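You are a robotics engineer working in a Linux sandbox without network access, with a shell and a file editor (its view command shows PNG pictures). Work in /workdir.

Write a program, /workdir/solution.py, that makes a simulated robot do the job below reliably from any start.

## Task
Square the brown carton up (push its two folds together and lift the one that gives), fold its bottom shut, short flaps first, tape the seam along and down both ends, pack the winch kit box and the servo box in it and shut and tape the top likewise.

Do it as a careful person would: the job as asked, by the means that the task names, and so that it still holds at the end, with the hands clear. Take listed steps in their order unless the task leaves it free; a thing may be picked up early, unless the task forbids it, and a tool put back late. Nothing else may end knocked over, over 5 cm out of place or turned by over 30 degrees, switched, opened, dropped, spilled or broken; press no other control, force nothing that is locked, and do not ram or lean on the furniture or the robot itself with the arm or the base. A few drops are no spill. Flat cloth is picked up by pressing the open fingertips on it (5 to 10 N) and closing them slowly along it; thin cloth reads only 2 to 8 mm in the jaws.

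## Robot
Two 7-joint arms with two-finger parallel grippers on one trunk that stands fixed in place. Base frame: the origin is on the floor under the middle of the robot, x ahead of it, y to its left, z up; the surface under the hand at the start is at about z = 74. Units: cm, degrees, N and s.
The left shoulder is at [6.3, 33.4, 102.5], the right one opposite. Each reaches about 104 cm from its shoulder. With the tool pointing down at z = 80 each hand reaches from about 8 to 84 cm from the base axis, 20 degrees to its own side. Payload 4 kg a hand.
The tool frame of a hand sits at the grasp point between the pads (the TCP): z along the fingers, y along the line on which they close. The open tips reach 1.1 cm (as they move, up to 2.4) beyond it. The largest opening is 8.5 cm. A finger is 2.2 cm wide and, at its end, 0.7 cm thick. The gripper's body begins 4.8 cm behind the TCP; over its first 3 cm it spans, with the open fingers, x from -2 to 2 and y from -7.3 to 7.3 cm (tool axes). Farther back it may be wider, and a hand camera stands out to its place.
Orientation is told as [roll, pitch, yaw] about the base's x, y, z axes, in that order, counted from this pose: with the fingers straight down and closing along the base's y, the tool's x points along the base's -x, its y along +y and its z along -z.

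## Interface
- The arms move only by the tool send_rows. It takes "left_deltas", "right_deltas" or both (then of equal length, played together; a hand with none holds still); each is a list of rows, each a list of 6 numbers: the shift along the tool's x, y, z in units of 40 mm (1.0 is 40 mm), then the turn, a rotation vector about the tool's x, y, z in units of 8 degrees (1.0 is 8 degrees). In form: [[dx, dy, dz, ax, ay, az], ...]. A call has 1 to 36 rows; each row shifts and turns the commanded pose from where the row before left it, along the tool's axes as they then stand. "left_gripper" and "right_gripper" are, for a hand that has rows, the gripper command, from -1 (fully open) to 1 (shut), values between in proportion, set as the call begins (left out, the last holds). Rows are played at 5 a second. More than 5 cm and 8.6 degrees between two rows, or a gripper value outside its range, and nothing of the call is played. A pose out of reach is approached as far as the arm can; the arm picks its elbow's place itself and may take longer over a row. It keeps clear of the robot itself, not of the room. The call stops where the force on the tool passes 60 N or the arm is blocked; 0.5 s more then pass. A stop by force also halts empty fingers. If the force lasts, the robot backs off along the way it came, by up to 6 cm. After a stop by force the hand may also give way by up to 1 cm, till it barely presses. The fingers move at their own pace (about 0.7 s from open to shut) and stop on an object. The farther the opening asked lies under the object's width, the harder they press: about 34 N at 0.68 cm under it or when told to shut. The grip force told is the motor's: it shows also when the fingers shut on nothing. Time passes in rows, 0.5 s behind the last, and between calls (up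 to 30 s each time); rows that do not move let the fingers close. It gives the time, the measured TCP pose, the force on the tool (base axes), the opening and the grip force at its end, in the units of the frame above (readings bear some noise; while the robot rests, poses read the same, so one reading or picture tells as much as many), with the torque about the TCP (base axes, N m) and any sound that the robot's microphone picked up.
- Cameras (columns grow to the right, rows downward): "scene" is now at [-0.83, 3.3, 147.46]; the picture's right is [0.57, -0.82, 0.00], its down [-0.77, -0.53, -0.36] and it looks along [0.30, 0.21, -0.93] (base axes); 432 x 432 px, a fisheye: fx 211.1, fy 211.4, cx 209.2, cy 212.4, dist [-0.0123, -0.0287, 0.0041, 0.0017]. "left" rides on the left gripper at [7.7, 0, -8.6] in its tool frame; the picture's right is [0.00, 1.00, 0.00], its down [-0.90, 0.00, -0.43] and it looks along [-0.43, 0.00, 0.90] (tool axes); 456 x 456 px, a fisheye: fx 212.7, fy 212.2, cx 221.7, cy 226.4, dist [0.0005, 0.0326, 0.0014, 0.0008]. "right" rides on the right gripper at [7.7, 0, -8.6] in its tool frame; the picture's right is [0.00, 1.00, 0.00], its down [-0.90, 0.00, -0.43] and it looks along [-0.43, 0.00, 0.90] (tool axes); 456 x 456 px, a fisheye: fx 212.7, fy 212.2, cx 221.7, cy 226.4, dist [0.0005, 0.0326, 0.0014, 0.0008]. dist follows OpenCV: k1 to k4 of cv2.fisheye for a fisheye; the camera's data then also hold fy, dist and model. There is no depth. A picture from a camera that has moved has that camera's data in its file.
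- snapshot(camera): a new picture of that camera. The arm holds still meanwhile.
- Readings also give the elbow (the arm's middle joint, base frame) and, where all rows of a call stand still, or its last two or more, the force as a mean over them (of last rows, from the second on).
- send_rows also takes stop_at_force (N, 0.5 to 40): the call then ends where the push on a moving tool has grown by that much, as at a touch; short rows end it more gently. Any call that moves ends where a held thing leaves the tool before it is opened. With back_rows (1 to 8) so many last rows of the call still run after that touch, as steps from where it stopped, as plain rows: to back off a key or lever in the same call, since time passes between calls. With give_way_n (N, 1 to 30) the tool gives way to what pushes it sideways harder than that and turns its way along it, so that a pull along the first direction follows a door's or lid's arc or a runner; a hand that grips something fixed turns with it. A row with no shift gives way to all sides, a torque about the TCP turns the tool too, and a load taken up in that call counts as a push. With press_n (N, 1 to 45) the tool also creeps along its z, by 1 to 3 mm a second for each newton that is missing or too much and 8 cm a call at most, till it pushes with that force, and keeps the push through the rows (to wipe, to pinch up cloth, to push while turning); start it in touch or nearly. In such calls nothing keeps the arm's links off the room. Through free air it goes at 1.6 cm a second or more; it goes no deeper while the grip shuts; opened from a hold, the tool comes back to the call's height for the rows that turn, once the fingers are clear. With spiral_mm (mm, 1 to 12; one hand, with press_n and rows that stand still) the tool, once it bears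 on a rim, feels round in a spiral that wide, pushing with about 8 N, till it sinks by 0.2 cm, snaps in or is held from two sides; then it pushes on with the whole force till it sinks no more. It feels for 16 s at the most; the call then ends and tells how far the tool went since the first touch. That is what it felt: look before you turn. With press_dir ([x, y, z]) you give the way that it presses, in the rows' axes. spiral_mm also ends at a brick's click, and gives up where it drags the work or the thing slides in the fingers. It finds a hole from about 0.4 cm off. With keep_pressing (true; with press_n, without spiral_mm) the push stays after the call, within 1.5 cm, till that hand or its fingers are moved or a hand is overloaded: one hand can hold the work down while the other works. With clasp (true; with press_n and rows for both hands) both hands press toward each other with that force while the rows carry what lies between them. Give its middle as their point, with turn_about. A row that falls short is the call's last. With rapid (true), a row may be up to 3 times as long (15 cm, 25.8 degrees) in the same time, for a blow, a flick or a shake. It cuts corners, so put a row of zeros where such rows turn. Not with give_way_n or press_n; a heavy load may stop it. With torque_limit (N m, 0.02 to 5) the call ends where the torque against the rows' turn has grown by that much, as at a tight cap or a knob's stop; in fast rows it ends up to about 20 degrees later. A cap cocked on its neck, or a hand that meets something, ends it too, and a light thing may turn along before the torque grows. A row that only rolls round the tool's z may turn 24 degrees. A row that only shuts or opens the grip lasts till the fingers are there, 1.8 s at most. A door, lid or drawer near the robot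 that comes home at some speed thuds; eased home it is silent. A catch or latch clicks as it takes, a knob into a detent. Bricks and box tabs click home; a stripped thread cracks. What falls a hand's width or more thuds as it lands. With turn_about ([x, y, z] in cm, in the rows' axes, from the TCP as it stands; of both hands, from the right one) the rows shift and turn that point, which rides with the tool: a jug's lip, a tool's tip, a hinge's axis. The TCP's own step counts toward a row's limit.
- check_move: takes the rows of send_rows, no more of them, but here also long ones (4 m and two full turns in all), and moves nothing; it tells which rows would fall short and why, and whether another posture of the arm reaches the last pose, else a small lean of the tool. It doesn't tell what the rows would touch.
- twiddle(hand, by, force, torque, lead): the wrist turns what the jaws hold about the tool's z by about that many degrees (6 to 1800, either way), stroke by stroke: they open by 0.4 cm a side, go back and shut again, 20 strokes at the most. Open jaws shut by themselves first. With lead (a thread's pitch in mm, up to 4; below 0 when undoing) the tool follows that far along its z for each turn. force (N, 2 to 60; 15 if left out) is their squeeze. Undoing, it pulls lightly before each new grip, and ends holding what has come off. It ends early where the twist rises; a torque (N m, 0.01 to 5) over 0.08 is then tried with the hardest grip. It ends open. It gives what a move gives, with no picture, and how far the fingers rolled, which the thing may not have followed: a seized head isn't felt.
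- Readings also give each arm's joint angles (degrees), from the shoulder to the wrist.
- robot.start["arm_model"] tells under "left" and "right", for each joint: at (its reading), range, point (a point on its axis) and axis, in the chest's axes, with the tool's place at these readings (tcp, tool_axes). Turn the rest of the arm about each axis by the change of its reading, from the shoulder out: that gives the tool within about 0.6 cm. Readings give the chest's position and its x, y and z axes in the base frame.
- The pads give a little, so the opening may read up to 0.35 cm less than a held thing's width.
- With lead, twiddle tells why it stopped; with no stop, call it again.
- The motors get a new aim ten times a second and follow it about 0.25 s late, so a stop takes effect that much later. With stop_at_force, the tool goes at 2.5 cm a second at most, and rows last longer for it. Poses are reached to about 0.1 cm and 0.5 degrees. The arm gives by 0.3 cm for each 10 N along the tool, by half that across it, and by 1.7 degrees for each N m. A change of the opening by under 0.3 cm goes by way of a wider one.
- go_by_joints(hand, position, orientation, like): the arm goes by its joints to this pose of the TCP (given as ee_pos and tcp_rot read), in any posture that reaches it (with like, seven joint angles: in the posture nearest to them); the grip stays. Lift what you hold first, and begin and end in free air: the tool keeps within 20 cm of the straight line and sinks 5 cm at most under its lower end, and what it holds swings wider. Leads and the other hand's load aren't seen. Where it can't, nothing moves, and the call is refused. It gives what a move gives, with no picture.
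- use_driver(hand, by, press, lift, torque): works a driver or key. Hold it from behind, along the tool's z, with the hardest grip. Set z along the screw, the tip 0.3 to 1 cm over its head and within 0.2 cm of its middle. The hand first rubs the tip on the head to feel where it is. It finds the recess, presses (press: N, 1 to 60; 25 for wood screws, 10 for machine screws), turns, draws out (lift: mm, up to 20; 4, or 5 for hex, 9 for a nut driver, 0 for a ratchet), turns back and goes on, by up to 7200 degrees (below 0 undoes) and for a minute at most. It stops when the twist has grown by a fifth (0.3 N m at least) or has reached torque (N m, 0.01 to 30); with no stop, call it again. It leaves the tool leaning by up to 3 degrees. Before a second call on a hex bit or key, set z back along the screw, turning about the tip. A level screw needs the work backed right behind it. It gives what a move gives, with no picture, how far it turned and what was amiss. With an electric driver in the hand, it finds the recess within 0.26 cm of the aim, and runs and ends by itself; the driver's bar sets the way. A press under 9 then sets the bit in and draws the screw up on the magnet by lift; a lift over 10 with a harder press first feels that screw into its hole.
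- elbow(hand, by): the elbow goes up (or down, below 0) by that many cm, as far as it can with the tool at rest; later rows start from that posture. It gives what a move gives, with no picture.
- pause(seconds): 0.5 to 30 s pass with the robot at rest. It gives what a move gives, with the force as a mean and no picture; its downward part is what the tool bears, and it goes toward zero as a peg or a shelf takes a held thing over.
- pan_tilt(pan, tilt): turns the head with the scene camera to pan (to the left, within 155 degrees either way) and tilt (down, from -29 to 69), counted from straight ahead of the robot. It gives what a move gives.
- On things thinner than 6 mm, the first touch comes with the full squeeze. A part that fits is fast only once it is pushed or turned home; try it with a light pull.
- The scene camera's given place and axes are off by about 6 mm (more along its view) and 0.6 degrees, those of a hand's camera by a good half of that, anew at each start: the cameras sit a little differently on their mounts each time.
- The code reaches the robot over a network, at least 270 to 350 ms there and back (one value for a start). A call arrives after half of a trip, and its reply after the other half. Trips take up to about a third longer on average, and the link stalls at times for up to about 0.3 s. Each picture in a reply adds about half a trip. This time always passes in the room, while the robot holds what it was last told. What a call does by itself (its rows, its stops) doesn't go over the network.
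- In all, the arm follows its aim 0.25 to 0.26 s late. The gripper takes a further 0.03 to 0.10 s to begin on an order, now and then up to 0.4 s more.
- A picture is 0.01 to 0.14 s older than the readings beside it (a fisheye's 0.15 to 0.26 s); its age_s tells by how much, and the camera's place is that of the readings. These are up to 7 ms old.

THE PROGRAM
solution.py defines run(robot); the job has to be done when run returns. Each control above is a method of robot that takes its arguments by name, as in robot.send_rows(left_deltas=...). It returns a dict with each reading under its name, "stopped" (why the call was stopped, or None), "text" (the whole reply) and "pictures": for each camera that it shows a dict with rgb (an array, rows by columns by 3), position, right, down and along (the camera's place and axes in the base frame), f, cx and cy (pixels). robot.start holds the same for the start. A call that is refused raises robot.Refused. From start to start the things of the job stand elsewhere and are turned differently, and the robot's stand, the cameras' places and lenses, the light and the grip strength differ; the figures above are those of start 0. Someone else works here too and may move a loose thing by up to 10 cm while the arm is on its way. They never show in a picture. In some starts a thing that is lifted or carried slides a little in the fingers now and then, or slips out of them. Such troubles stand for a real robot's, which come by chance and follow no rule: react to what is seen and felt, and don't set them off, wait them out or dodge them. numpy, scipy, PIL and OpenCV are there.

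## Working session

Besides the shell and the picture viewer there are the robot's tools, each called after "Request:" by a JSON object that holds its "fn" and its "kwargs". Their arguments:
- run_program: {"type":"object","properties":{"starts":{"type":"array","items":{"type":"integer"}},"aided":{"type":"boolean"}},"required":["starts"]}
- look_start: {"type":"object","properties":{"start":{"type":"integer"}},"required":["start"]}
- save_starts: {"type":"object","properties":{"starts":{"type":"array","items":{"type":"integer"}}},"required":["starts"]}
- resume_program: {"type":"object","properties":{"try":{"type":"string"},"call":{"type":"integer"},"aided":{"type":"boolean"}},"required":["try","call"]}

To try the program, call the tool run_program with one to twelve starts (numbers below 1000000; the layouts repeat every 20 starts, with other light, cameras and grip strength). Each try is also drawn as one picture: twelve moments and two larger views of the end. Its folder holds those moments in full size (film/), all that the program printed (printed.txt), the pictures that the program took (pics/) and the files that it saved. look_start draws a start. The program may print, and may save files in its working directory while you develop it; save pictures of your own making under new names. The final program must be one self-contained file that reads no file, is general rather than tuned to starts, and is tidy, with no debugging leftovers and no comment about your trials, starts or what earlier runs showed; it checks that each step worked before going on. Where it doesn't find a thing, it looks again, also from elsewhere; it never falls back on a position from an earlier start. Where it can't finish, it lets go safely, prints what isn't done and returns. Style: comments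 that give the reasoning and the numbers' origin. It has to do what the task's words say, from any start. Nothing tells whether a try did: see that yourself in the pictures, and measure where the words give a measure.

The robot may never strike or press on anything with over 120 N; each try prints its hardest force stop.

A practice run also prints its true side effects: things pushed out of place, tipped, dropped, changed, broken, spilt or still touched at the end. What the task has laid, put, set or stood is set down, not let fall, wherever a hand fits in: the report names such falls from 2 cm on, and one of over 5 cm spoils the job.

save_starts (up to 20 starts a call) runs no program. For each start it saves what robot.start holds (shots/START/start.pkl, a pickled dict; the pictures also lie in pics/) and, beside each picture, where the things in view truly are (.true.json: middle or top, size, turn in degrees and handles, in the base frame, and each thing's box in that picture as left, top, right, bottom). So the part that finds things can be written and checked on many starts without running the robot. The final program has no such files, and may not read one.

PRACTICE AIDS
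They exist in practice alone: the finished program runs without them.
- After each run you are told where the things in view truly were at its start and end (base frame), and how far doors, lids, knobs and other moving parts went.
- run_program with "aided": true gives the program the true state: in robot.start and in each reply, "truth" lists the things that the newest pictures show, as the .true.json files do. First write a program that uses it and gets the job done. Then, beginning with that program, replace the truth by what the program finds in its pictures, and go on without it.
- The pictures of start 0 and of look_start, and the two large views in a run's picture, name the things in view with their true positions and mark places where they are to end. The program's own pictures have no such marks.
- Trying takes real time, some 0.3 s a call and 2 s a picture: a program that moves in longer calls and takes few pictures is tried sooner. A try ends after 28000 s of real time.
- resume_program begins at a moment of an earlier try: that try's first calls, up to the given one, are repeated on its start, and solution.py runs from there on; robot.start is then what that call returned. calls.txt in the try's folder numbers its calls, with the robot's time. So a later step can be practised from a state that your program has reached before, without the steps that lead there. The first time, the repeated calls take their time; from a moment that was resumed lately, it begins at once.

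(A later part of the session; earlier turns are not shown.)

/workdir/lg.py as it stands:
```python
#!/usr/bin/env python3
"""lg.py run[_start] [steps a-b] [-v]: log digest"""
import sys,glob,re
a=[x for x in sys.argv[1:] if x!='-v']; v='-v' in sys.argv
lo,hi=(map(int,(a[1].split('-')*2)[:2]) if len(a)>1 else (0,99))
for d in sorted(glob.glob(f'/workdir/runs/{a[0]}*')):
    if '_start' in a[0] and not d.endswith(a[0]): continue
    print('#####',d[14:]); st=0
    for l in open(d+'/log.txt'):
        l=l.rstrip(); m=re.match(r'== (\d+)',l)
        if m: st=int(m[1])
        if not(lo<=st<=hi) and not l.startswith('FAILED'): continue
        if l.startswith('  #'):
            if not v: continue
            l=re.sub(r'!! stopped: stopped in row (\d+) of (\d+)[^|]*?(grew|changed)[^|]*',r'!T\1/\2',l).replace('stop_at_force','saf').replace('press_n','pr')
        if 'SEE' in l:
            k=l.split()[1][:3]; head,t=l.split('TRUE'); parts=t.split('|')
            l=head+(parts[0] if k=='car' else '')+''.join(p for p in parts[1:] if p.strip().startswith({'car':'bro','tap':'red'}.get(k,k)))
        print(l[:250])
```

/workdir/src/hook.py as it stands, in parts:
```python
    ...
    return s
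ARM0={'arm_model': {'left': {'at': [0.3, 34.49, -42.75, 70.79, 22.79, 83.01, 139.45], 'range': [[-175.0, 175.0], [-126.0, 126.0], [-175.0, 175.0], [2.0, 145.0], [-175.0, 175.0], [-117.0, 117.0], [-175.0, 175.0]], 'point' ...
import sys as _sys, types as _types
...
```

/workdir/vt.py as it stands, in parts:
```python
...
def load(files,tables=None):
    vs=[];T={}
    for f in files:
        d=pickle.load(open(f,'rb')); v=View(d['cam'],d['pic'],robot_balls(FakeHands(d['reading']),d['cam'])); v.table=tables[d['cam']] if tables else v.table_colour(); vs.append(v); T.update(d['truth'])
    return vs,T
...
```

```bash
cd /workdir && ls runs | tail -8 && ls runs/064_start34 | head -100 | tr '\n' ' ' && ./lg.py 064_start34 15-15 -v | cut -c1-260 | head -120
```

```text
063_start15
063_start26
063_start34
063_start4
064_start15
064_start26
064_start34
064_start4
calls.txt film film.png log.txt pics printed.txt solution.py state00.pkl state01.pkl state02.pkl state03.pkl state04.pkl state05.pkl state06.pkl state07.pkl state08.pkl state09.pkl state10.pkl state11.pkl state12.pkl state13.pkl state14.pkl state15.pkl v005_s00_scene.pkl v006_s00_left.pkl v007_s00_right.pkl v010_s01_scene.pkl v011_s01_left.pkl v012_s01_right.pkl v033_s01_scene.pkl v034_s01_left.pkl v035_s01_right.pkl v039_s02_scene.pkl v040_s02_left.pkl v041_s02_right.pkl v050_s02_scene.pkl v051_s02_left.pkl v052_s02_right.pkl v055_s03_scene.pkl v056_s03_left.pkl v057_s03_right.pkl v065_s03_scene.pkl v066_s03_left.pkl v067_s03_right.pkl v069_s04_scene.pkl v070_s04_left.pkl v071_s04_right.pkl v079_s04_scene.pkl v080_s04_left.pkl v081_s04_right.pkl v083_s05_scene.pkl v084_s05_left.pkl v085_s05_right.pkl v091_s05_scene.pkl v092_s05_left.pkl v093_s05_right.pkl v095_s06_scene.pkl v096_s06_right.pkl v100_s06_right.pkl v103_s06_scene.pkl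 v104_s06_left.pkl v108_s06_scene.pkl v109_s06_left.pkl v113_s06_right.pkl v140_s06_right.pkl v152_s06_scene.pkl v153_s06_left.pkl v154_s06_right.pkl v157_s07_scene.pkl v158_s07_left.pkl v159_s07_right.pkl v168_s07_scene.pkl v169_s07_left.pkl v170_s07_right.pkl v172_s08_scene.pkl v173_s08_left.pkl v174_s08_right.pkl v179_s08_scene.pkl v180_s08_left.pkl v181_s08_right.pkl v184_s09_scene.pkl v185_s09_left.pkl v190_s09_scene.pkl v191_s09_right.pkl v200_s09_scene.pkl v201_s09_left.pkl v202_s09_right.pkl v204_s10_scene.pkl v205_s10_left.pkl v210_s10_scene.pkl v211_s10_right.pkl v220_s10_scene.pkl v221_s10_left.pkl v222_s10_right.pkl v224_s11_scene.pkl v225_s11_left.pkl v226_s11_right.pkl v234_s11_scene.pkl v235_s11_left.pkl v236_s11_right.pkl ##### 064_start34
== 15 tape the top call 289 t=672
  #290 680s go_b0  R[42.4,-47.8,93.5] F[0.3,-0.1,0.5] g0.0 q[-30,29,-19,93,15,74,16]
  #291 682s send1  R[42.4,-47.8,93.5] F[-0.1,0.5,1.1] g5.48 q[-30,29,-19,94,16,73,16]
  #292 look backT=44 backW=92 frontT=43 leftB=91 leftT=94 rightT=92 rightW=88 | bro [42.5, -21.5, 79.2] y-176 t90
  SEE#293 tape gun [0] 47.01,-45.03,11.2 f0.81 t0.1   red [47.0, -45.2, 76.9] y11 t0 
  #294 684s send3  R[42.4,-47.7,82.5] F[0.1,1.1,-0.8] g5.48 q[-21,48,-14,87,21,76,10]
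  #295 687s send11 saf=5 R[42.5,-47.7,77.5] F[0.7,0.1,0.1] g5.48 q[-21,52,-13,89,22,70,8]
  #296 689s send1  R[42.5,-47.7,77.5] F[0.1,0.6,0.3] g2.2 q[-21,52,-13,89,22,70,8]
  #298 697s send32  R[46.8,-38.6,85.4] F[-0.5,-0.3,-3.8] g2.2 q[-60,77,-34,81,-28,86,22]
  #299 700s send12  R[48.0,-38.6,116.1] F[0.9,0.4,-4.7] g2.2 q[-70,57,-46,93,-58,96,-4]
  #300 look backT=44 backW=92 frontT=43 leftB=91 leftT=94 rightT=92 rightW=88 | bro [42.5, -21.5, 79.2] y-176 t90
  SEE#301 carton [45] 41.30,-13.98,4.9 f0.88 f0.91 t0.3   backT=44 backW=92 frontT=43 leftB=91 leftT=94 rightT=92 rightW=88  bro [42.5, -21.5, 79.2] y-176 t90 
  #302 707s send19  R[58.3,-13.0,112.8] F[0.1,-0.8,-4.9] g2.2 q[-30,72,-45,80,-70,90,-42]
  #303 713s go_b0  L[33.8,3.0,98.3] F[-0.1,-0.8,0.5] g0.0 q[62,5,14,118,2,38,-10]
  #304 714s send1  L[33.8,3.0,98.3] F[-0.2,0.4,0.0] g8.03 q[62,5,14,118,3,37,-10]
  #305 look backT=44 backW=92 frontT=43 leftB=91 leftT=94 rightT=92 rightW=88 | bro [42.5, -21.5, 79.2] y-176 t90
  SEE#306 carton [90] 41.84,-13.88,3.0 f0.84 f0.87 t0.3   backT=44 backW=92 frontT=43 leftB=91 leftT=94 rightT=92 rightW=88  bro [42.5, -21.5, 79.2] y-176 t90 
  #307 718s send7  L[35.3,-15.0,92.3] F[1.2,-0.9,-0.1] g8.03 q[71,29,13,96,1,37,-22]
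  #308 722s send16 saf=14 L[35.2,-15.1,86.9] F[0.2,-0.9,9.5] g8.15 q[71,34,12,100,1,28,-22]
  #309 724s send4 pr=14 keep_pressing=True L[35.2,-15.2,86.5] F[-0.5,-1.0,10.9] g8.24 q[71,34,12,100,1,27,-22]
  SWAP 0.14
  #311 728s send8  R[56.8,-13.2,98.8] F[0.0,0.1,-3.3] g2.2 q[-28,86,-40,76,-62,94,-32]
  #312 730s send14 saf=2.5 R[55.7,-13.3,98.9] F[1.4,1.0,-4.1] g2.2 q[-29,86,-40,78,-62,94,-30] !! stopped in row 7 (right hand): the force on the tool changed by as much as was asked; the commanded pose now lies on the row's line, as far along as the
  #313 734s send14 pr=7 R[54.6,-13.4,98.9] F[4.2,0.2,-3.5] g2.34 q[-30,85,-40,81,-62,93,-28] !! heard: rip
  #314 737s send13 pr=7 R[54.2,-13.5,103.5] F[4.6,0.9,-4.5] g2.41 q[-31,80,-41,85,-64,92,-30] !! heard: snap, rip, rip
  #315 739s send6  R[54.2,-13.5,106.3] F[0.3,-0.3,-4.8] g2.21 q[-31,76,-42,87,-66,91,-33]
  #316 741s send5  R[52.2,-13.7,106.4] F[0.8,0.3,-3.7] g2.21 q[-32,76,-42,89,-64,92,-27]
  #317 743s send14 saf=2.5 R[52.2,-13.6,105.7] F[-0.1,-1.5,-2.9] g2.21 q[-32,77,-42,89,-63,92,-26] !! heard: rip | stopped in row 5 (right hand): the force on the tool changed by as much as was asked; the commanded pose now lies on the row's line, as
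  #318 747s send14 pr=8 R[52.1,-13.6,105.7] F[0.9,-0.1,2.7] g2.21 q[-32,77,-42,89,-63,92,-26]
  #319 750s send10 pr=8 R[46.7,-14.1,105.7] F[1.0,0.8,3.3] g2.21 q[-36,75,-41,100,-62,90,-19] !! heard: rip, rip
  #320 751s send1  L[35.4,-15.1,85.6] F[1.2,-1.7,10.0] g8.82 q[71,35,12,100,1,26,-22]
  #321 753s send4  L[35.2,-14.9,89.9] F[0.8,0.2,0.3] g8.52 q[71,31,12,98,2,32,-22]
  #322 757s send15  L[40.9,-8.2,87.6] F[0.0,0.2,-0.1] g7.02 q[6,40,-43,110,0,14,49]
  #323 759s send7 pr=14 keep_pressing=True L[41.0,-8.2,86.3] F[-0.5,0.9,14.3] g7.2 q[6,42,-42,111,1,11,49]
  #324 761s send6 pr=8 R[46.6,-14.1,105.6] F[0.1,0.9,5.1] g2.21 q[-36,75,-41,100,-62,90,-19]
  #325 768s send28 pr=8 R[30.2,-15.5,105.6] F[0.4,-0.6,5.1] g2.21 q[-45,74,-36,128,-53,82,4] !! heard: rip, rip, rip, rip
  #326 769s send2  R[30.2,-15.6,106.2] F[0.2,0.3,-4.1] g2.21 q[-46,72,-37,128,-53,82,3]
  #327 check every row is in reach
  #328 774s send17  R[12.4,-17.1,94.3] F[-0.2,0.1,-3.7] g2.21 q[-53,83,-35,136,-17,58,45]
  #329 775s send14 saf=2.5 R[12.7,-17.0,94.4] F[-1.0,-0.6,-4.9] g2.21 q[-53,82,-35,136,-17,59,45] !! heard: rip | stopped in row 3 (right hand): the force on the tool changed by as much as was asked; the commanded pose now lies on the row's line, as 
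  #330 779s send14 pr=7 R[12.9,-17.0,94.5] F[-6.9,-0.1,-1.9] g2.23 q[-52,82,-35,136,-18,59,45]
  #331 782s send11 pr=7 R[13.1,-17.0,90.5] F[-7.2,-0.5,-1.9] g2.26 q[-51,88,-32,131,-15,59,46] !! heard: rip, rip, snap, rip
  #332 784s send7 pr=5 R[17.5,-16.6,95.2] F[0.1,0.9,-4.4] g2.26 q[-49,85,-32,130,-26,67,35]
  #333 786s send3 pr=5 R[19.6,-16.5,96.4] F[-3.8,-0.5,-2.5] g2.26 q[-48,85,-32,129,-30,71,30] !! heard: snap
  #334 788s send8  R[17.0,-15.7,103.4] F[-0.1,0.3,-3.8] g2.26 q[-51,76,-37,140,-36,67,32]
  #335 791s send12  R[29.8,-15.1,113.2] F[-0.2,0.1,-3.9] g2.21 q[-48,63,-43,134,-61,84,1]
  #337 793s send12  L[40.9,-8.1,86.5] F[-0.6,-0.2,0.3] g7.32 q[7,41,-42,111,1,12,48] !! stopped in row 3 (left hand): the held thing left the tool; the commanded pose is now the measured one
  #338 796s send12  L[39.9,1.8,98.8] F[0.3,-0.1,-0.7] g7.0 q[-24,27,-64,112,-6,33,58]
  #339 802s send24  L[44.1,10.0,108.0] F[-0.1,-0.6,-0.9] g7.0 q[-14,14,-24,99,-37,66,-84]
  #340 807s send21  R[47.9,-38.8,109.8] F[-0.9,-0.1,-4.9] g2.21 q[-67,62,-40,94,-55,96,3]
  #341 810s send9  R[46.8,-38.7,89.4] F[0.2,0.1,-4.8] g2.21 q[-60,72,-33,83,-31,88,21]
  #342 812s send8 saf=4 R[46.8,-38.7,85.6] F[0.1,0.2,-1.3] g2.21 q[-60,76,-32,81,-29,87,24]
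  #343 820s send33  R[42.5,-47.6,77.6] F[-0.3,2.2,2.0] g2.21 q[-19,52,-10,88,20,70,10]
  #344 822s send1  R[42.5,-47.6,77.6] F[-0.2,0.6,-0.4] g5.49 q[-19,52,-10,88,20,70,10]
  #345 825s send7  R[42.4,-47.6,95.8] F[0.1,-0.3,0.6] g5.49 q[-19,37,-11,80,16,93,17]
  #346 830s go_b0  R[44.0,-38.0,108.0] F[-0.2,-0.6,-0.3] g5.49 q[-49,24,-24,86,-26,91,-60]
  #347 831s send1  L[44.0,10.1,108.0] F[0.4,-0.4,-0.2] g7.0 q[-15,14,-24,99,-38,66,-83] R[44.0,-38.0,108.0] F[0.5,0.0,0.2] g5.49 q[-50,24,-24,86,-26,91,-60]
  #348 look backT=90 backW=92 frontT=90 leftT=94 rightT=92 rightW=88 | bro [42.5, -21.5, 79.2] y-176 t90
  SEE#350 carton [90] 41.70,-13.83,5.9 f0.71 f0.88 t0.4   backT=90 backW=92 frontT=90 leftT=94 leftW=88 rightT=92 rightW=88  bro [42.5, -21.5, 79.2] y-176 t90 
PRINT Trouble: the strip of tape is not whole.
  #351 834s send3  L[44.0,12.5,111.0] F[-0.4,-0.4,0.1] g7.0 q[-18,12,-22,96,-37,74,-83]
  #352 836s send3  R[43.8,-40.6,111.0] F[0.1,0.0,0.2] g5.49 q[-51,24,-23,79,-26,98,-61]
  #353 838s pan_
  #354 840s send2  L[37.1,10.0,108.1] F[-0.4,-0.8,-0.2] g7.0 q[-17,4,-24,110,-42,67,-79] R[37.0,-38.0,108.2] F[-0.5,-0.3,0.7] g5.49 q[-56,16,-22,96,-27,93,-52]
  #355 look backT=90 backW=92 frontT=90 leftT=94 leftW=88 rightT=92 rightW=88 | bro [42.5, -21.5, 79.2] y-176 t90
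  SEE#357 carton [90] 41.88,-13.82,5.7 f0.70 f0.88 t0.4   backT=90 backW=92 frontT=90 leftT=94 rightT=92 rightW=88  bro [42.5, -21.5, 79.2] y-176 t90 
  #358 848s go_b0  R[42.5,-47.7,93.6] F[0.0,0.0,-0.1] g5.49 q[-30,29,-20,93,16,74,16]
  #359 849s send1  R[42.4,-47.7,93.4] F[-0.2,-0.5,0.1] g5.49 q[-29,29,-19,94,16,74,16]
  #360 look backT=90 backW=92 frontT=90 leftT=94 rightT=92 rightW=88 | bro [42.5, -21.5, 79.2] y-176 t90
  SEE#361 tape gun [0] 47.49,-44.50,12.1 f0.82 t0.2   red [47.6, -44.7, 76.9] y11 t0
  #362 852s send3  R[42.9,-47.2,82.6] F[-0.8,0.1,0.6] g5.49 q[-21,48,-14,87,21,77,10]
  #363 855s send11 saf=5 R[43.1,-47.1,77.4] F[-0.4,-1.0,-0.1] g5.49 q[-20,53,-13,88,22,70,8]
  #364 856s send1  R[43.1,-47.1,77.4] F[-0.2,-0.4,1.0] g2.21 q[-20,53,-13,88,22,70,8]
  #366 864s send33  R[46.8,-38.7,85.5] F[0.2,-0.4,-3.4] g2.21 q[-61,77,-34,81,-28,86,22]
  #367 868s send12  R[47.8,-38.6,115.8] F[-1.0,0.5,-4.6] g2.21 q[-70,57,-46,93,-57,96,-4]
  #368 look backT=90 backW=92 frontT=90 leftT=94 rightT=92 rightW=88 | bro [42.5, -21.5, 79.2] y-176 t90
  SEE#369 carton [90] 41.62,-14.07,3.6 f0.68 f0.88 t0.3   backT=90 backW=92 frontT=90 leftT=94 rightT=92 rightW=88  bro [42.5, -21.5, 79.2] y-176 t90 
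  #370 874s send19  R[58.5,-13.5,113.0] F[-0.1,0.2,-4.2] g2.21 q[-30,71,-45,81,-71,90,-41]
  #371 881s go_b0  L[34.5,3.1,98.3] F[-0.9,-0.2,0.4] g7.0 q[61,6,14,117,1,38,-7]
  #372 882s send1  L[34.4,3.1,98.4] F[-0.1,0.1,-0.3] g7.98 q[61,6,14,117,1,38,-6]
  #373 look backT=90 backW=92 frontT=90 leftT=94 rightT=92 rightW=88 | bro [42.5, -21.5, 79.2] y-176 t90
  SEE#374 carton [90] 41.84,-14.00,4.3 f0.80 f0.90 t0.3   backT=90 backW=92 frontT=90 leftT=94 leftW=88 rightT=92 rightW=88  bro [42.5, -21.5, 79.2] y-176 t90 
  #375 886s send7  L[35.7,-15.0,92.4] F[0.3,1.0,0.6] g7.98 q[71,29,13,96,0,36,-18]
  #376 890s send16 saf=14 L[35.4,-14.8,86.3] F[0.4,0.7,-0.2] g7.98 q[71,34,13,100,-1,27,-19]
  #377 892s send4 pr=14 keep_pressing=True L[35.4,-14.9,85.9] F[-2.9,3.9,14.4] g8.26 q[71,35,13,101,-1,26,-20]
  SWAP 0.12
  #379 896s send9  R[57.2,-13.7,98.7] F[-0.7,0.5,-4.5] g2.21 q[-29,86,-40,76,-63,93,-32]
  #380 898s send14 saf=2.5 R[55.9,-13.8,98.8] F[1.7,-1.3,-3.5] g2.21 q[-30,86,-40,79,-62,93,-29] !! stopped in row 8 (right hand): the force on the tool changed by as much as was asked; the commanded pose now lies on the row's line, as far along as t
  #381 902s send14 pr=7 R[54.9,-13.8,98.8] F[4.3,0.3,-4.7] g2.31 q[-30,85,-40,81,-62,92,-27] !! heard: rip
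  #382 905s send13 pr=7 R[54.6,-13.9,103.5] F[3.7,0.8,-4.9] g2.43 q[-32,80,-42,86,-64,91,-29] !! heard: snap, rip, rip
  #383 908s send6  R[54.5,-13.9,106.3] F[0.0,0.2,-4.6] g2.24 q[-32,76,-42,88,-67,90,-32]
  #384 910s send5  R[52.2,-14.0,106.4] F[-0.4,-0.2,-4.9] g2.24 q[-33,76,-43,90,-64,91,-26]
  #385 912s send14 saf=2.5 R[52.2,-13.9,105.4] F[-0.2,0.4,-3.5] g2.24 q[-33,77,-42,90,-64,91,-25] !! heard: rip | stopped in row 6 (right hand): the force on the tool changed by as much as was asked; the commanded pose now lies on the row's line, as 
  #386 916s send14 pr=8 R[52.2,-13.9,105.4] F[0.5,-0.3,4.8] g2.24 q[-33,77,-42,90,-63,91,-25]
  #387 918s send10 pr=8 R[46.9,-14.3,105.4] F[1.2,0.1,4.3] g2.24 q[-37,75,-42,101,-62,89,-18] !! heard: rip, rip
  #388 920s send1  L[35.5,-15.0,85.7] F[-1.0,0.7,10.5] g8.69 q[71,35,13,100,-1,26,-20]
  #389 922s send4  L[35.5,-14.9,90.0] F[0.8,-0.7,0.9] g8.51 q[71,31,14,98,0,33,-20]
  #390 926s send15  L[41.4,-8.3,87.5] F[0.1,-0.5,0.3] g7.02 q[6,40,-42,109,-2,16,53]
  #391 928s send7 pr=14 keep_pressing=True L[41.4,-8.2,86.3] F[0.0,4.9,13.5] g7.21 q[6,42,-42,110,-2,13,54]
  #392 930s send6 pr=8 R[46.8,-14.3,105.4] F[0.2,0.0,4.9] g2.24 q[-37,75,-41,101,-62,89,-18]
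  #393 936s send28 pr=8 R[30.2,-15.4,105.3] F[0.8,-0.7,4.8] g2.24 q[-46,74,-37,129,-53,80,5] !! heard: rip, rip, rip, rip
  #394 938s send2  R[30.1,-15.5,105.8] F[0.2,-0.1,-4.4] g2.24 q[-46,74,-37,129,-53,81,5]
  #395 check every row is in reach
  #396 942s send17  R[12.2,-16.6,94.5] F[-3.5,-0.7,0.3] g2.24 q[-53,83,-35,137,-18,57,47] !! heard: rip
  #397 944s send14 saf=2.5 R[12.3,-16.6,94.4] F[-0.7,0.1,-3.8] g2.24 q[-53,83,-34,137,-18,56,46] !! stopped in row 2 (right hand): the force on the tool changed by as much as was asked; the commanded pose now lies on the row's line, as far along as t
  #398 947s send14 pr=7 R[12.9,-16.6,94.5] F[-6.4,-2.4,-2.4] g2.29 q[-52,82,-35,136,-19,58,46] !! heard: rip
  #399 950s send12 pr=7 R[13.1,-16.4,90.2] F[-6.2,-0.4,-2.5] g2.34 q[-51,89,-31,132,-16,57,48] !! heard: rip, snap, rip
  #400 953s send7 pr=5 R[18.0,-16.2,94.8] F[-1.6,-0.7,-4.4] g2.34 q[-49,86,-32,130,-27,67,36]
  #401 954s send3 pr=5 R[19.3,-16.0,95.8] F[-2.3,-0.3,-3.2] g2.34 q[-48,86,-32,129,-30,69,32]
  #402 955s send2 pr=5 R[20.2,-16.0,96.5] F[-4.3,-0.1,-2.4] g2.34 q[-48,85,-31,129,-32,70,30]
  #403 957s send2 pr=5 R[21.0,-16.0,97.1] F[-3.3,0.6,-0.4] g2.34 q[-48,86,-31,129,-34,72,28]
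  #404 958s send2 pr=5 R[21.9,-15.9,97.7] F[-4.4,0.2,-1.4] g2.34 q[-47,85,-30,129,-36,73,25]
  #405 959s send2 pr=5 R[22.7,-15.8,98.1] F[-3.6,0.0,-0.5] g2.34 q[-47,85,-30,130,-38,74,23]
  #406 962s send7  R[20.3,-16.2,105.4] F[0.3,-0.7,-4.4] g2.2 q[-50,75,-33,139,-42,74,22]
  #407 964s send9  R[30.0,-15.6,113.1] F[-0.5,-0.6,-4.6] g2.2 q[-47,61,-40,133,-61,87,-1] !! heard: snap
  #409 966s send12  L[41.1,-8.2,86.7] F[0.3,1.4,-0.8] g7.3 q[6,42,-42,110,-2,14,53] !! stopped in row 3 (left hand): the held thing left the tool; the commanded pose is now the measured one
  #410 969s send12  L[40.6,1.8,98.7] F[-0.9,-0.3,-0.1] g7.0 q[-22,27,-60,111,-9,34,62]
  #411 975s send24  L[37.0,10.0,108.0] F[-0.3,0.2,-0.4] g7.0 q[-21,4,-28,110,-42,67,-80]
  #412 980s send21  R[47.9,-38.7,109.6] F[-0.4,0.3,-4.2] g2.2 q[-66,62,-38,94,-56,98,4]
```

```bash
cd /workdir && for s in 34 26 15 4; do echo start $s; ./lg.py 064_start$s 6-6 -v | grep -E "heard|pr=7|pr=8" | sed -E 's/ q\[[^]]*\]//; s/\| stopped.*//' | cut -c1-150; done; for s in 26 15; do echo TOP $s; ./lg.py 064_start$s 15-15 -v | grep -E "heard|pr=7|pr=8|PRINT" | sed -E 's/ q\[[^]]*\]//; s/\| stopped.*//' | cut -c1-150 | head -13; done
```

```text
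start 34
  #116 289s send14 pr=7 R[57.4,-13.2,105.9] F[4.3,-0.4,-4.1] g2.27 !! heard: rip
  #117 293s send14 pr=7 R[57.0,-13.2,110.7] F[5.1,-0.3,-5.1] g2.41 !! heard: rip, rip
  #120 299s send14 saf=2.5 R[54.8,-13.4,112.4] F[0.1,0.0,-2.8] g2.21 !! heard: rip 
  #121 303s send14 pr=8 R[54.8,-13.3,112.4] F[-0.2,0.6,3.8] g2.21
  #122 306s send10 pr=8 R[49.4,-13.9,112.4] F[-0.1,0.3,3.0] g2.21 !! heard: rip, rip
  #127 317s send6 pr=8 R[49.3,-13.9,112.4] F[0.3,0.3,1.8] g2.21
  #128 324s send28 pr=8 R[32.9,-15.6,112.4] F[-0.1,1.0,4.4] g2.21 !! heard: rip, rip, rip, rip
  #132 331s send14 saf=2.5 R[15.6,-17.5,101.2] F[-0.6,-0.4,-3.8] g2.21 !! heard: rip 
  #133 335s send14 pr=7 R[16.0,-17.5,101.3] F[-6.1,-1.1,-2.3] g2.23
  #134 338s send11 pr=7 R[16.2,-17.3,97.3] F[-7.0,-0.6,-2.7] g2.23 !! heard: rip, rip
  #137 343s send2 pr=5 R[23.4,-16.6,103.7] F[-3.1,-0.5,-3.1] g2.23 !! heard: snap
start 26
  #161 369s send14 pr=7 R[58.5,-12.4,106.2] F[4.7,-0.4,-3.6] g2.27 !! heard: rip
  #162 372s send13 pr=7 R[58.4,-12.4,110.7] F[3.7,0.5,-4.5] g2.32 !! heard: rip, rip
  #165 378s send14 saf=2.5 R[55.8,-12.8,112.6] F[0.2,0.9,-2.9] g2.21 !! heard: rip 
  #166 382s send14 pr=8 R[55.8,-12.7,112.6] F[-0.2,-1.1,3.9] g2.21
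  #167 385s send10 pr=8 R[50.4,-13.4,112.6] F[0.7,-0.8,2.9] g2.21 !! heard: rip, rip
  #172 397s send6 pr=8 R[50.4,-13.4,112.6] F[0.3,0.3,2.9] g2.21
  #173 403s send28 pr=8 R[33.8,-15.7,112.5] F[-0.9,-0.4,4.5] g2.21 !! heard: rip, rip, rip, rip
  #177 410s send14 saf=2.5 R[16.7,-17.8,101.3] F[-0.5,0.3,-4.1] g2.21 !! heard: rip 
  #178 414s send14 pr=7 R[17.1,-17.8,101.5] F[-5.1,-0.6,-3.1] g2.21
  #179 417s send11 pr=7 R[17.0,-17.7,97.4] F[-8.8,-0.9,-1.6] g2.21 !! heard: rip, rip
  #181 421s send3 pr=5 R[23.2,-16.9,103.3] F[-0.9,-0.1,-4.3] g2.21 !! heard: snap
start 15
  #158 358s send14 pr=7 R[58.0,-12.6,106.1] F[4.4,-0.3,-4.0] g2.25 !! heard: rip
  #159 361s send14 pr=7 R[58.0,-12.5,110.8] F[5.1,-0.1,-1.2] g2.3 !! heard: rip, rip
  #160 363s send6  R[57.7,-12.5,113.5] F[-0.4,0.5,-4.6] g2.2 !! heard: rip
  #163 371s send14 pr=8 R[55.2,-12.7,112.1] F[0.7,-0.7,3.5] g2.2
  #164 374s send10 pr=8 R[49.7,-13.2,112.1] F[0.2,-0.6,3.7] g2.2 !! heard: rip, rip
  #170 387s send6 pr=8 R[49.7,-13.1,112.1] F[0.4,-0.8,3.4] g2.2
  #171 393s send28 pr=8 R[33.1,-14.9,112.1] F[0.6,0.4,3.0] g2.2 !! heard: rip, rip, rip, rip
  #175 401s send14 saf=2.5 R[16.4,-16.4,101.1] F[-0.4,-0.1,-4.3] g2.2 !! heard: rip 
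  #176 405s send14 pr=7 R[16.8,-16.4,101.1] F[-5.6,-1.1,-2.5] g2.2
  #177 408s send11 pr=7 R[16.9,-16.5,97.1] F[-8.1,-0.8,-2.3] g2.2 !! heard: rip, rip
  #180 412s send2 pr=5 R[24.1,-15.8,103.6] F[-4.2,-1.1,-2.5] g2.25 !! heard: snap
start 4
  #142 337s send14 pr=7 R[55.4,-13.2,106.1] F[5.7,1.1,-4.6] g2.2 !! heard: rip
  #143 341s send13 pr=7 R[55.5,-13.1,110.6] F[6.3,0.5,-3.6] g2.25 !! heard: rip, rip
  #144 343s send6  R[55.4,-13.1,113.5] F[0.0,-0.4,-4.0] g2.2 !! heard: rip
  #147 351s send14 pr=8 R[52.4,-13.2,112.5] F[0.6,-0.4,4.3] g2.2
  #148 354s send10 pr=8 R[47.0,-13.8,112.5] F[-0.4,0.5,3.6] g2.2 !! heard: rip, rip
  #154 367s send6 pr=8 R[47.0,-13.7,112.5] F[0.7,-0.1,3.5] g2.2
  #155 374s send28 pr=8 R[30.4,-15.2,112.4] F[1.3,0.0,4.9] g2.2 !! heard: rip, rip, rip, rip
  #160 385s send14 pr=7 R[13.5,-16.8,101.5] F[-6.5,-0.7,-3.2] g2.2 !! heard: rip
  #161 388s send11 pr=7 R[13.5,-16.6,97.3] F[-7.1,-0.2,-1.9] g2.2 !! heard: rip, rip
  #164 393s send2 pr=5 R[20.8,-16.0,104.0] F[-4.5,-0.6,-2.7] g2.2 !! heard: snap
TOP 26
  #363 828s send14 pr=7 R[58.8,-12.8,99.0] F[5.2,1.4,-3.5] g2.3 !! heard: rip
  #364 832s send13 pr=7 R[58.8,-13.0,103.6] F[5.3,0.0,-3.3] g2.37 !! heard: rip, rip
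  #365 834s send6  R[58.8,-13.1,106.3] F[-0.3,-0.1,-4.4] g2.2 !! heard: rip
  #368 842s send14 pr=8 R[56.1,-13.0,105.0] F[0.0,0.6,3.2] g2.2
  #369 845s send10 pr=8 R[50.7,-13.8,105.0] F[0.4,0.8,3.0] g2.2 !! heard: rip, rip
  #375 857s send6 pr=8 R[50.6,-13.7,105.0] F[0.0,-0.6,3.5] g2.2
  #376 863s send28 pr=8 R[34.1,-15.6,105.0] F[-0.5,0.8,4.7] g2.2 !! heard: rip, rip, rip, rip
  #380 871s send14 saf=2.5 R[17.1,-17.5,93.9] F[-0.4,-0.1,-3.7] g2.2 !! heard: rip 
  #381 875s send14 pr=7 R[17.4,-17.6,94.0] F[-6.4,-2.0,-2.1] g2.2
  #382 878s send11 pr=7 R[17.4,-17.4,89.9] F[-7.3,-0.9,-1.8] g2.2 !! heard: rip, rip, snap, rip
  #385 883s send2 pr=5 R[24.4,-16.7,96.5] F[-2.6,0.3,-4.5] g2.2 !! heard: snap
PRINT Trouble: the strip of tape is not whole.
  #433 998s send14 pr=7 R[59.2,-13.5,98.8] F[4.9,0.3,-2.8] g2.23 !! heard: rip
TOP 15
  #348 799s send14 pr=7 R[55.2,-12.3,99.1] F[5.3,0.8,-4.3] g2.24 !! heard: rip
  #349 802s send13 pr=7 R[55.4,-12.5,103.6] F[4.2,0.3,-2.5] g2.32 !! heard: rip, rip
  #350 804s send6  R[55.3,-12.5,106.2] F[-0.7,0.0,-3.8] g2.21 !! heard: rip
  #353 813s send14 pr=8 R[52.5,-12.8,104.9] F[0.1,-0.2,4.4] g2.21
  #354 816s send10 pr=8 R[46.9,-13.5,104.9] F[1.2,0.4,4.2] g2.21 !! heard: rip, rip
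  #360 828s send6 pr=8 R[46.8,-13.5,104.8] F[0.4,-1.8,5.1] g2.21
  #361 834s send28 pr=8 R[30.6,-16.0,104.8] F[-0.8,0.1,3.9] g2.21 !! heard: rip, rip, rip, rip
  #366 845s send14 pr=7 R[13.9,-18.4,93.8] F[-6.6,-2.3,-2.5] g2.21 !! heard: rip
  #367 848s send11 pr=7 R[13.9,-18.4,89.7] F[-7.1,-1.9,-2.0] g2.21 !! heard: rip, rip, snap, rip
  #370 853s send2 pr=5 R[21.2,-17.3,96.3] F[-2.7,0.6,-5.2] g2.21 !! heard: snap
PRINT Trouble: the strip of tape is not whole.
  #420 972s send14 pr=7 R[55.3,-12.4,98.9] F[4.6,1.2,-4.9] g2.24 !! heard: rip
  #421 976s send14 pr=7 R[55.5,-12.8,103.5] F[5.4,0.1,-4.3] g2.32 !! heard: rip, rip
```

```bash
cd /workdir && ls runs/064_start15 | grep -E "s15|s07|s08|s06" | tr '\n' ' '; ls runs/064_start15/film; cat runs/064_start15/printed.txt | tail -20; cat sheet.py; cat crop.py
```

```text
v136_s06_scene.pkl v137_s06_right.pkl v141_s06_right.pkl v145_s06_scene.pkl v146_s06_left.pkl v150_s06_scene.pkl v151_s06_left.pkl v155_s06_right.pkl v183_s06_right.pkl v196_s06_scene.pkl v197_s06_left.pkl v198_s06_right.pkl v201_s07_scene.pkl v202_s07_left.pkl v203_s07_right.pkl v213_s07_scene.pkl v214_s07_left.pkl v215_s07_right.pkl v217_s08_scene.pkl v218_s08_left.pkl v219_s08_right.pkl v224_s08_scene.pkl v225_s08_left.pkl v226_s08_right.pkl v326_s15_scene.pkl v327_s15_right.pkl v331_s15_right.pkl v335_s15_scene.pkl v336_s15_left.pkl v340_s15_scene.pkl v341_s15_left.pkl v345_s15_right.pkl v373_s15_right.pkl v386_s15_scene.pkl v387_s15_left.pkl v388_s15_right.pkl v393_s15_scene.pkl v394_s15_left.pkl v395_s15_right.pkl v398_s15_scene.pkl v399_s15_right.pkl v403_s15_right.pkl v407_s15_scene.pkl v408_s15_left.pkl v412_s15_scene.pkl v413_s15_left.pkl v417_s15_right.pkl v444_s15_right.pkl v457_s15_scene.pkl v458_s15_left.pkl v459_s15_right.pkl v464_s15_scene.pkl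 v465_s15_left.pkl v466_s15_right.pkl v469_s15_scene.pkl v470_s15_right.pkl v474_s15_right.pkl v478_s15_scene.pkl v479_s15_left.pkl v483_s15_scene.pkl v484_s15_left.pkl v488_s15_right.pkl v515_s15_right.pkl v528_s15_scene.pkl v529_s15_left.pkl v530_s15_right.pkl v535_s15_scene.pkl v536_s15_left.pkl v537_s15_right.pkl v540_s15_scene.pkl v541_s15_right.pkl v545_s15_right.pkl v549_s15_scene.pkl v550_s15_left.pkl v554_s15_scene.pkl v555_s15_left.pkl v559_s15_right.pkl v586_s15_right.pkl v599_s15_scene.pkl v600_s15_left.pkl v601_s15_right.pkl v602_s15_scene.pkl v603_s15_left.pkl v604_s15_right.pkl 00_0s.png
01_92s.png
02_300s.png
03_493s.png
04_585s.png
05_715s.png
06_902s.png
07_954s.png
08_1083s.png
09_1190s.png
10_1368s.png
11_1420s.png
import sys,pickle,numpy as np,cv2
from PIL import Image
out,scale,cols=sys.argv[1],float(sys.argv[2]),int(sys.argv[3]); ims=[]
for f in sys.argv[4:]:
    d=pickle.load(open(f,'rb')); im=(d['pic'] if 'pic' in d else d)['rgb']; s=int(440*scale)
    im=cv2.resize(im,(s,s),interpolation=cv2.INTER_AREA if scale<1 else cv2.INTER_CUBIC)
    cv2.putText(im,f.replace('runs/','').replace('start','').replace('.pkl',''),(2,11),0,.4,(255,255,0),1); ims.append(im)
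while len(ims)%cols: ims.append(ims[0]*0)
Image.fromarray(np.vstack([np.hstack(ims[i:i+cols]) for i in range(0,len(ims),cols)])).save(out)
import sys
from PIL import Image
out,x0,y0,x1,y1,sc,cols=sys.argv[1],*map(float,sys.argv[2:8]); cols=int(cols)
ims=[Image.open(f).convert('RGB').crop((x0,y0,x1,y1)).resize((int((x1-x0)*sc),int((y1-y0)*sc)),Image.LANCZOS) for f in sys.argv[8:]]
w,h=ims[0].size; o=Image.new('RGB',(w*cols,h*((len(ims)+cols-1)//cols)))
for i,im in enumerate(ims): o.paste(im,(i%cols*w,i//cols*h))
o.save(out)
```

View /workdir/runs/064_start15/film.png

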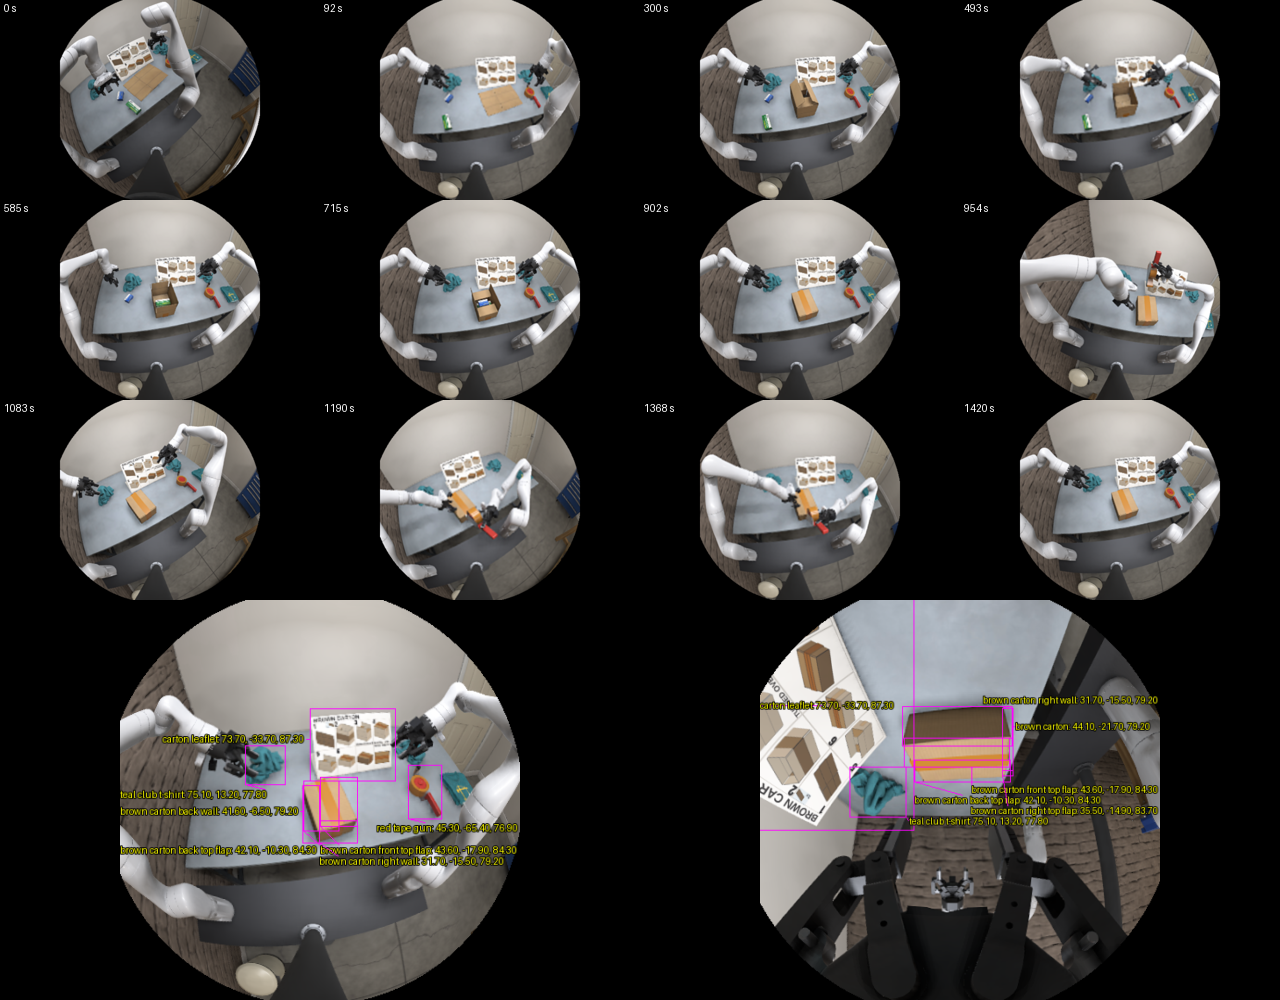

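```bash
cd /workdir && cat > zoomv.py <<'EOF'
#!/usr/bin/env python3
"""zoomv.py out half_deg px cols x,y,z files...: pinhole redraw of saved views around a point (or 'c' = carton from truth)"""
import sys,pickle,numpy as np,cv2,math
from PIL import Image
out,size,px,cols,pt=sys.argv[1],float(sys.argv[2]),int(sys.argv[3]),int(sys.argv[4]),sys.argv[5]; ims=[]
for f in sys.argv[6:]:
    d=pickle.load(open(f,'rb')); p=d['pic']
    pos=np.array(p['position'],float); ax=np.array([p[k] for k in('right','down','along')],float)
    c=np.array(list(map(float,pt.split(','))))
    z=c-pos; dist=np.linalg.norm(z); z/=dist
    up=np.array([0,0,1.]) if abs(z[2])<.97 else np.array([1.,0,0])
    x=np.cross(z,up); x/=np.linalg.norm(x); y=np.cross(z,x)
    s=(np.arange(px)-px/2)/(px/2)*min(size/dist,1.3)
    u,v=np.meshgrid(s,s); rays=u[...,None]*x+v[...,None]*y+z
    l=rays@ax.T; off=np.hypot(l[...,0],l[...,1])+1e-9; a=np.arctan2(off,l[...,2]); a=a*np.polyval(np.r_[p['dist'][::-1],1.],a**2)
    pix=np.array([p['cx'],p['cy']])+np.array([p['f'],p['fy']])*l[...,:2]*(a/off)[...,None]
    im=cv2.remap(p['rgb'],pix.astype(np.float32),None,cv2.INTER_CUBIC)
    cv2.putText(im,f.replace('runs/','').replace('start','').replace('.pkl',''),(2,11),0,.4,(255,255,0),1); ims.append(im)
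while len(ims)%cols: ims.append(ims[0]*0)
Image.fromarray(np.vstack([np.hstack(ims[i:i+cols]) for i in range(0,len(ims),cols)])).save(out)
EOF
chmod +x zoomv.py; d=runs/064_start15; ./zoomv.py tmp/z.png 16 400 3 42,-14,80 $d/v213_s07_scene.pkl $d/v224_s08_scene.pkl $d/v326_s15_scene.pkl $d/v386_s15_scene.pkl $d/v393_s15_scene.pkl $d/v599_s15_scene.pkl
```

```text
(no output)
```

View /workdir/tmp/z.png

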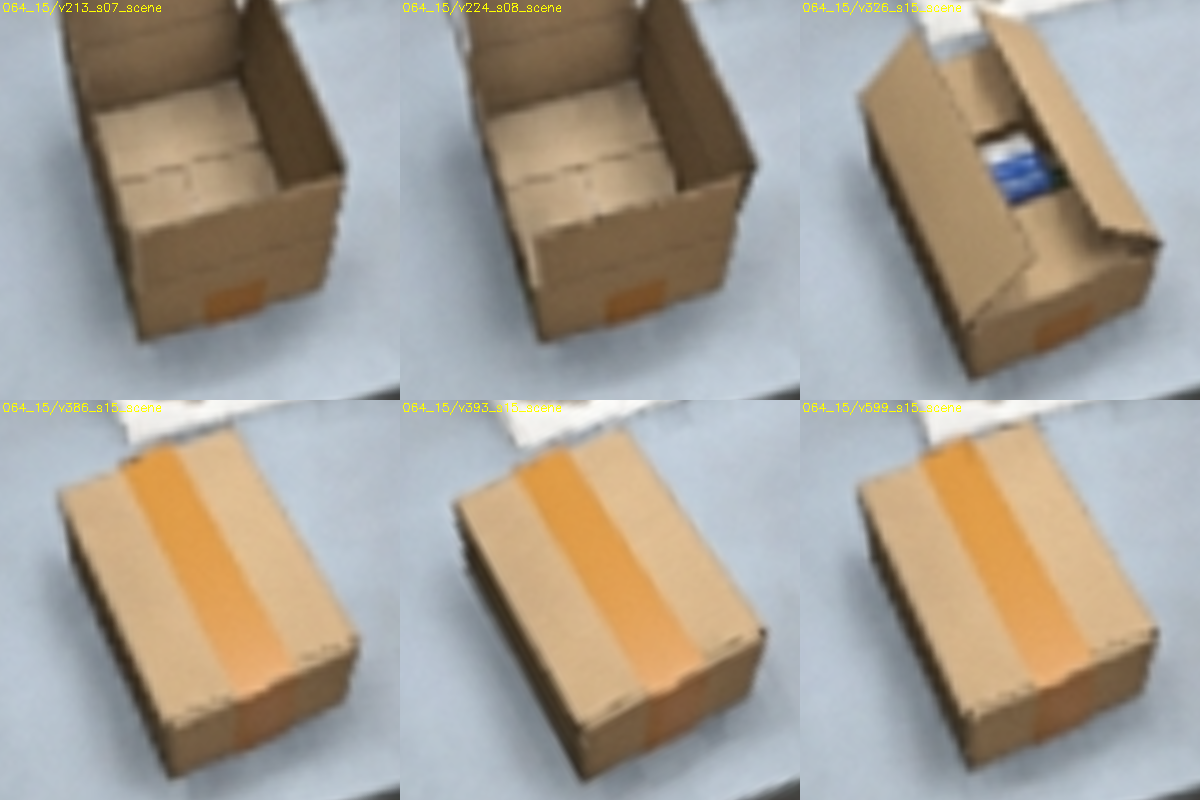

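```bash
cd /workdir && d=runs/064_start15; ./zoomv.py tmp/z.png 24 640 2 68,-33,87 $d/v388_s15_right.pkl $d/v007_s00_right.pkl $d/v327_s15_right.pkl $d/v387_s15_left.pkl 2>&1 | tail -1; ls $d | grep s00
```

```text
FileNotFoundError: [Errno 2] No such file or directory: 'runs/064_start15/v007_s00_right.pkl'
v004_s00_scene.pkl
v005_s00_left.pkl
v006_s00_right.pkl
```

View /workdir/tmp/z.png

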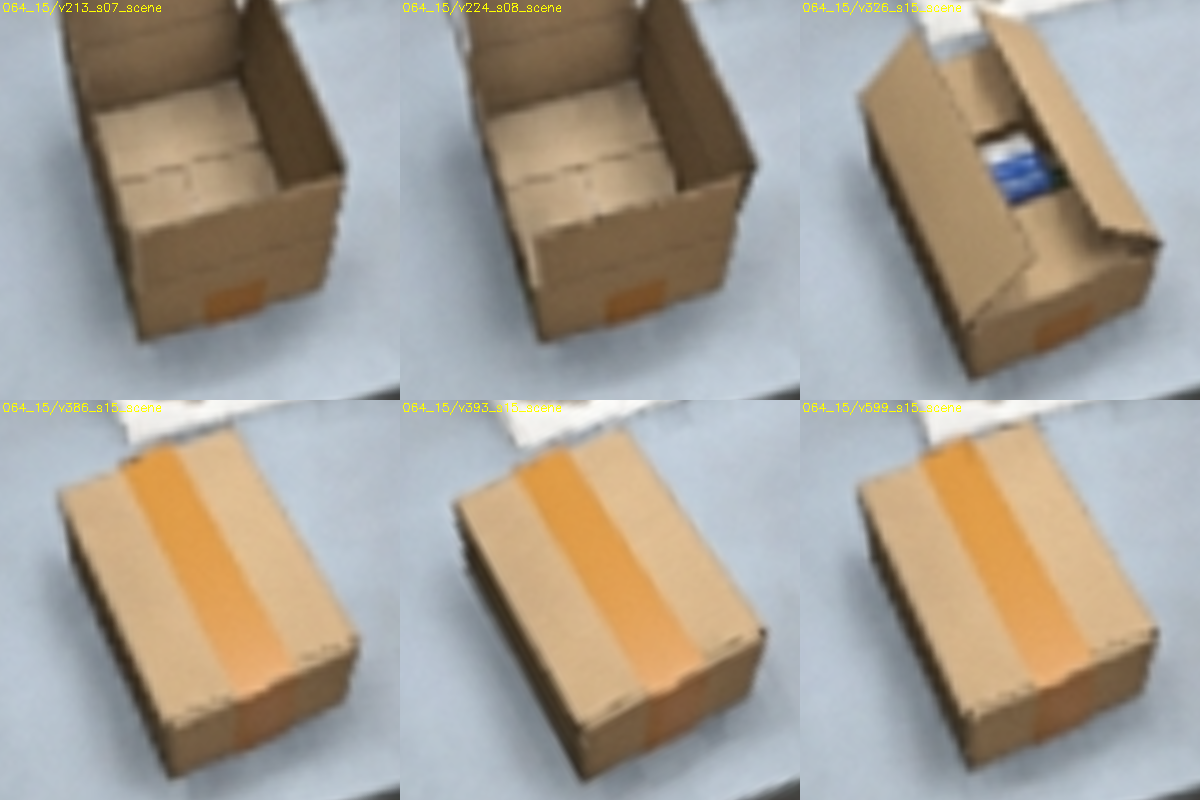

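```bash
cd /workdir && d=runs/064_start15; ./zoomv.py tmp/z.png 24 600 2 72,-33,87 $d/v388_s15_right.pkl $d/v326_s15_scene.pkl 2>&1 | tail -1
```

```text
(no output)
```

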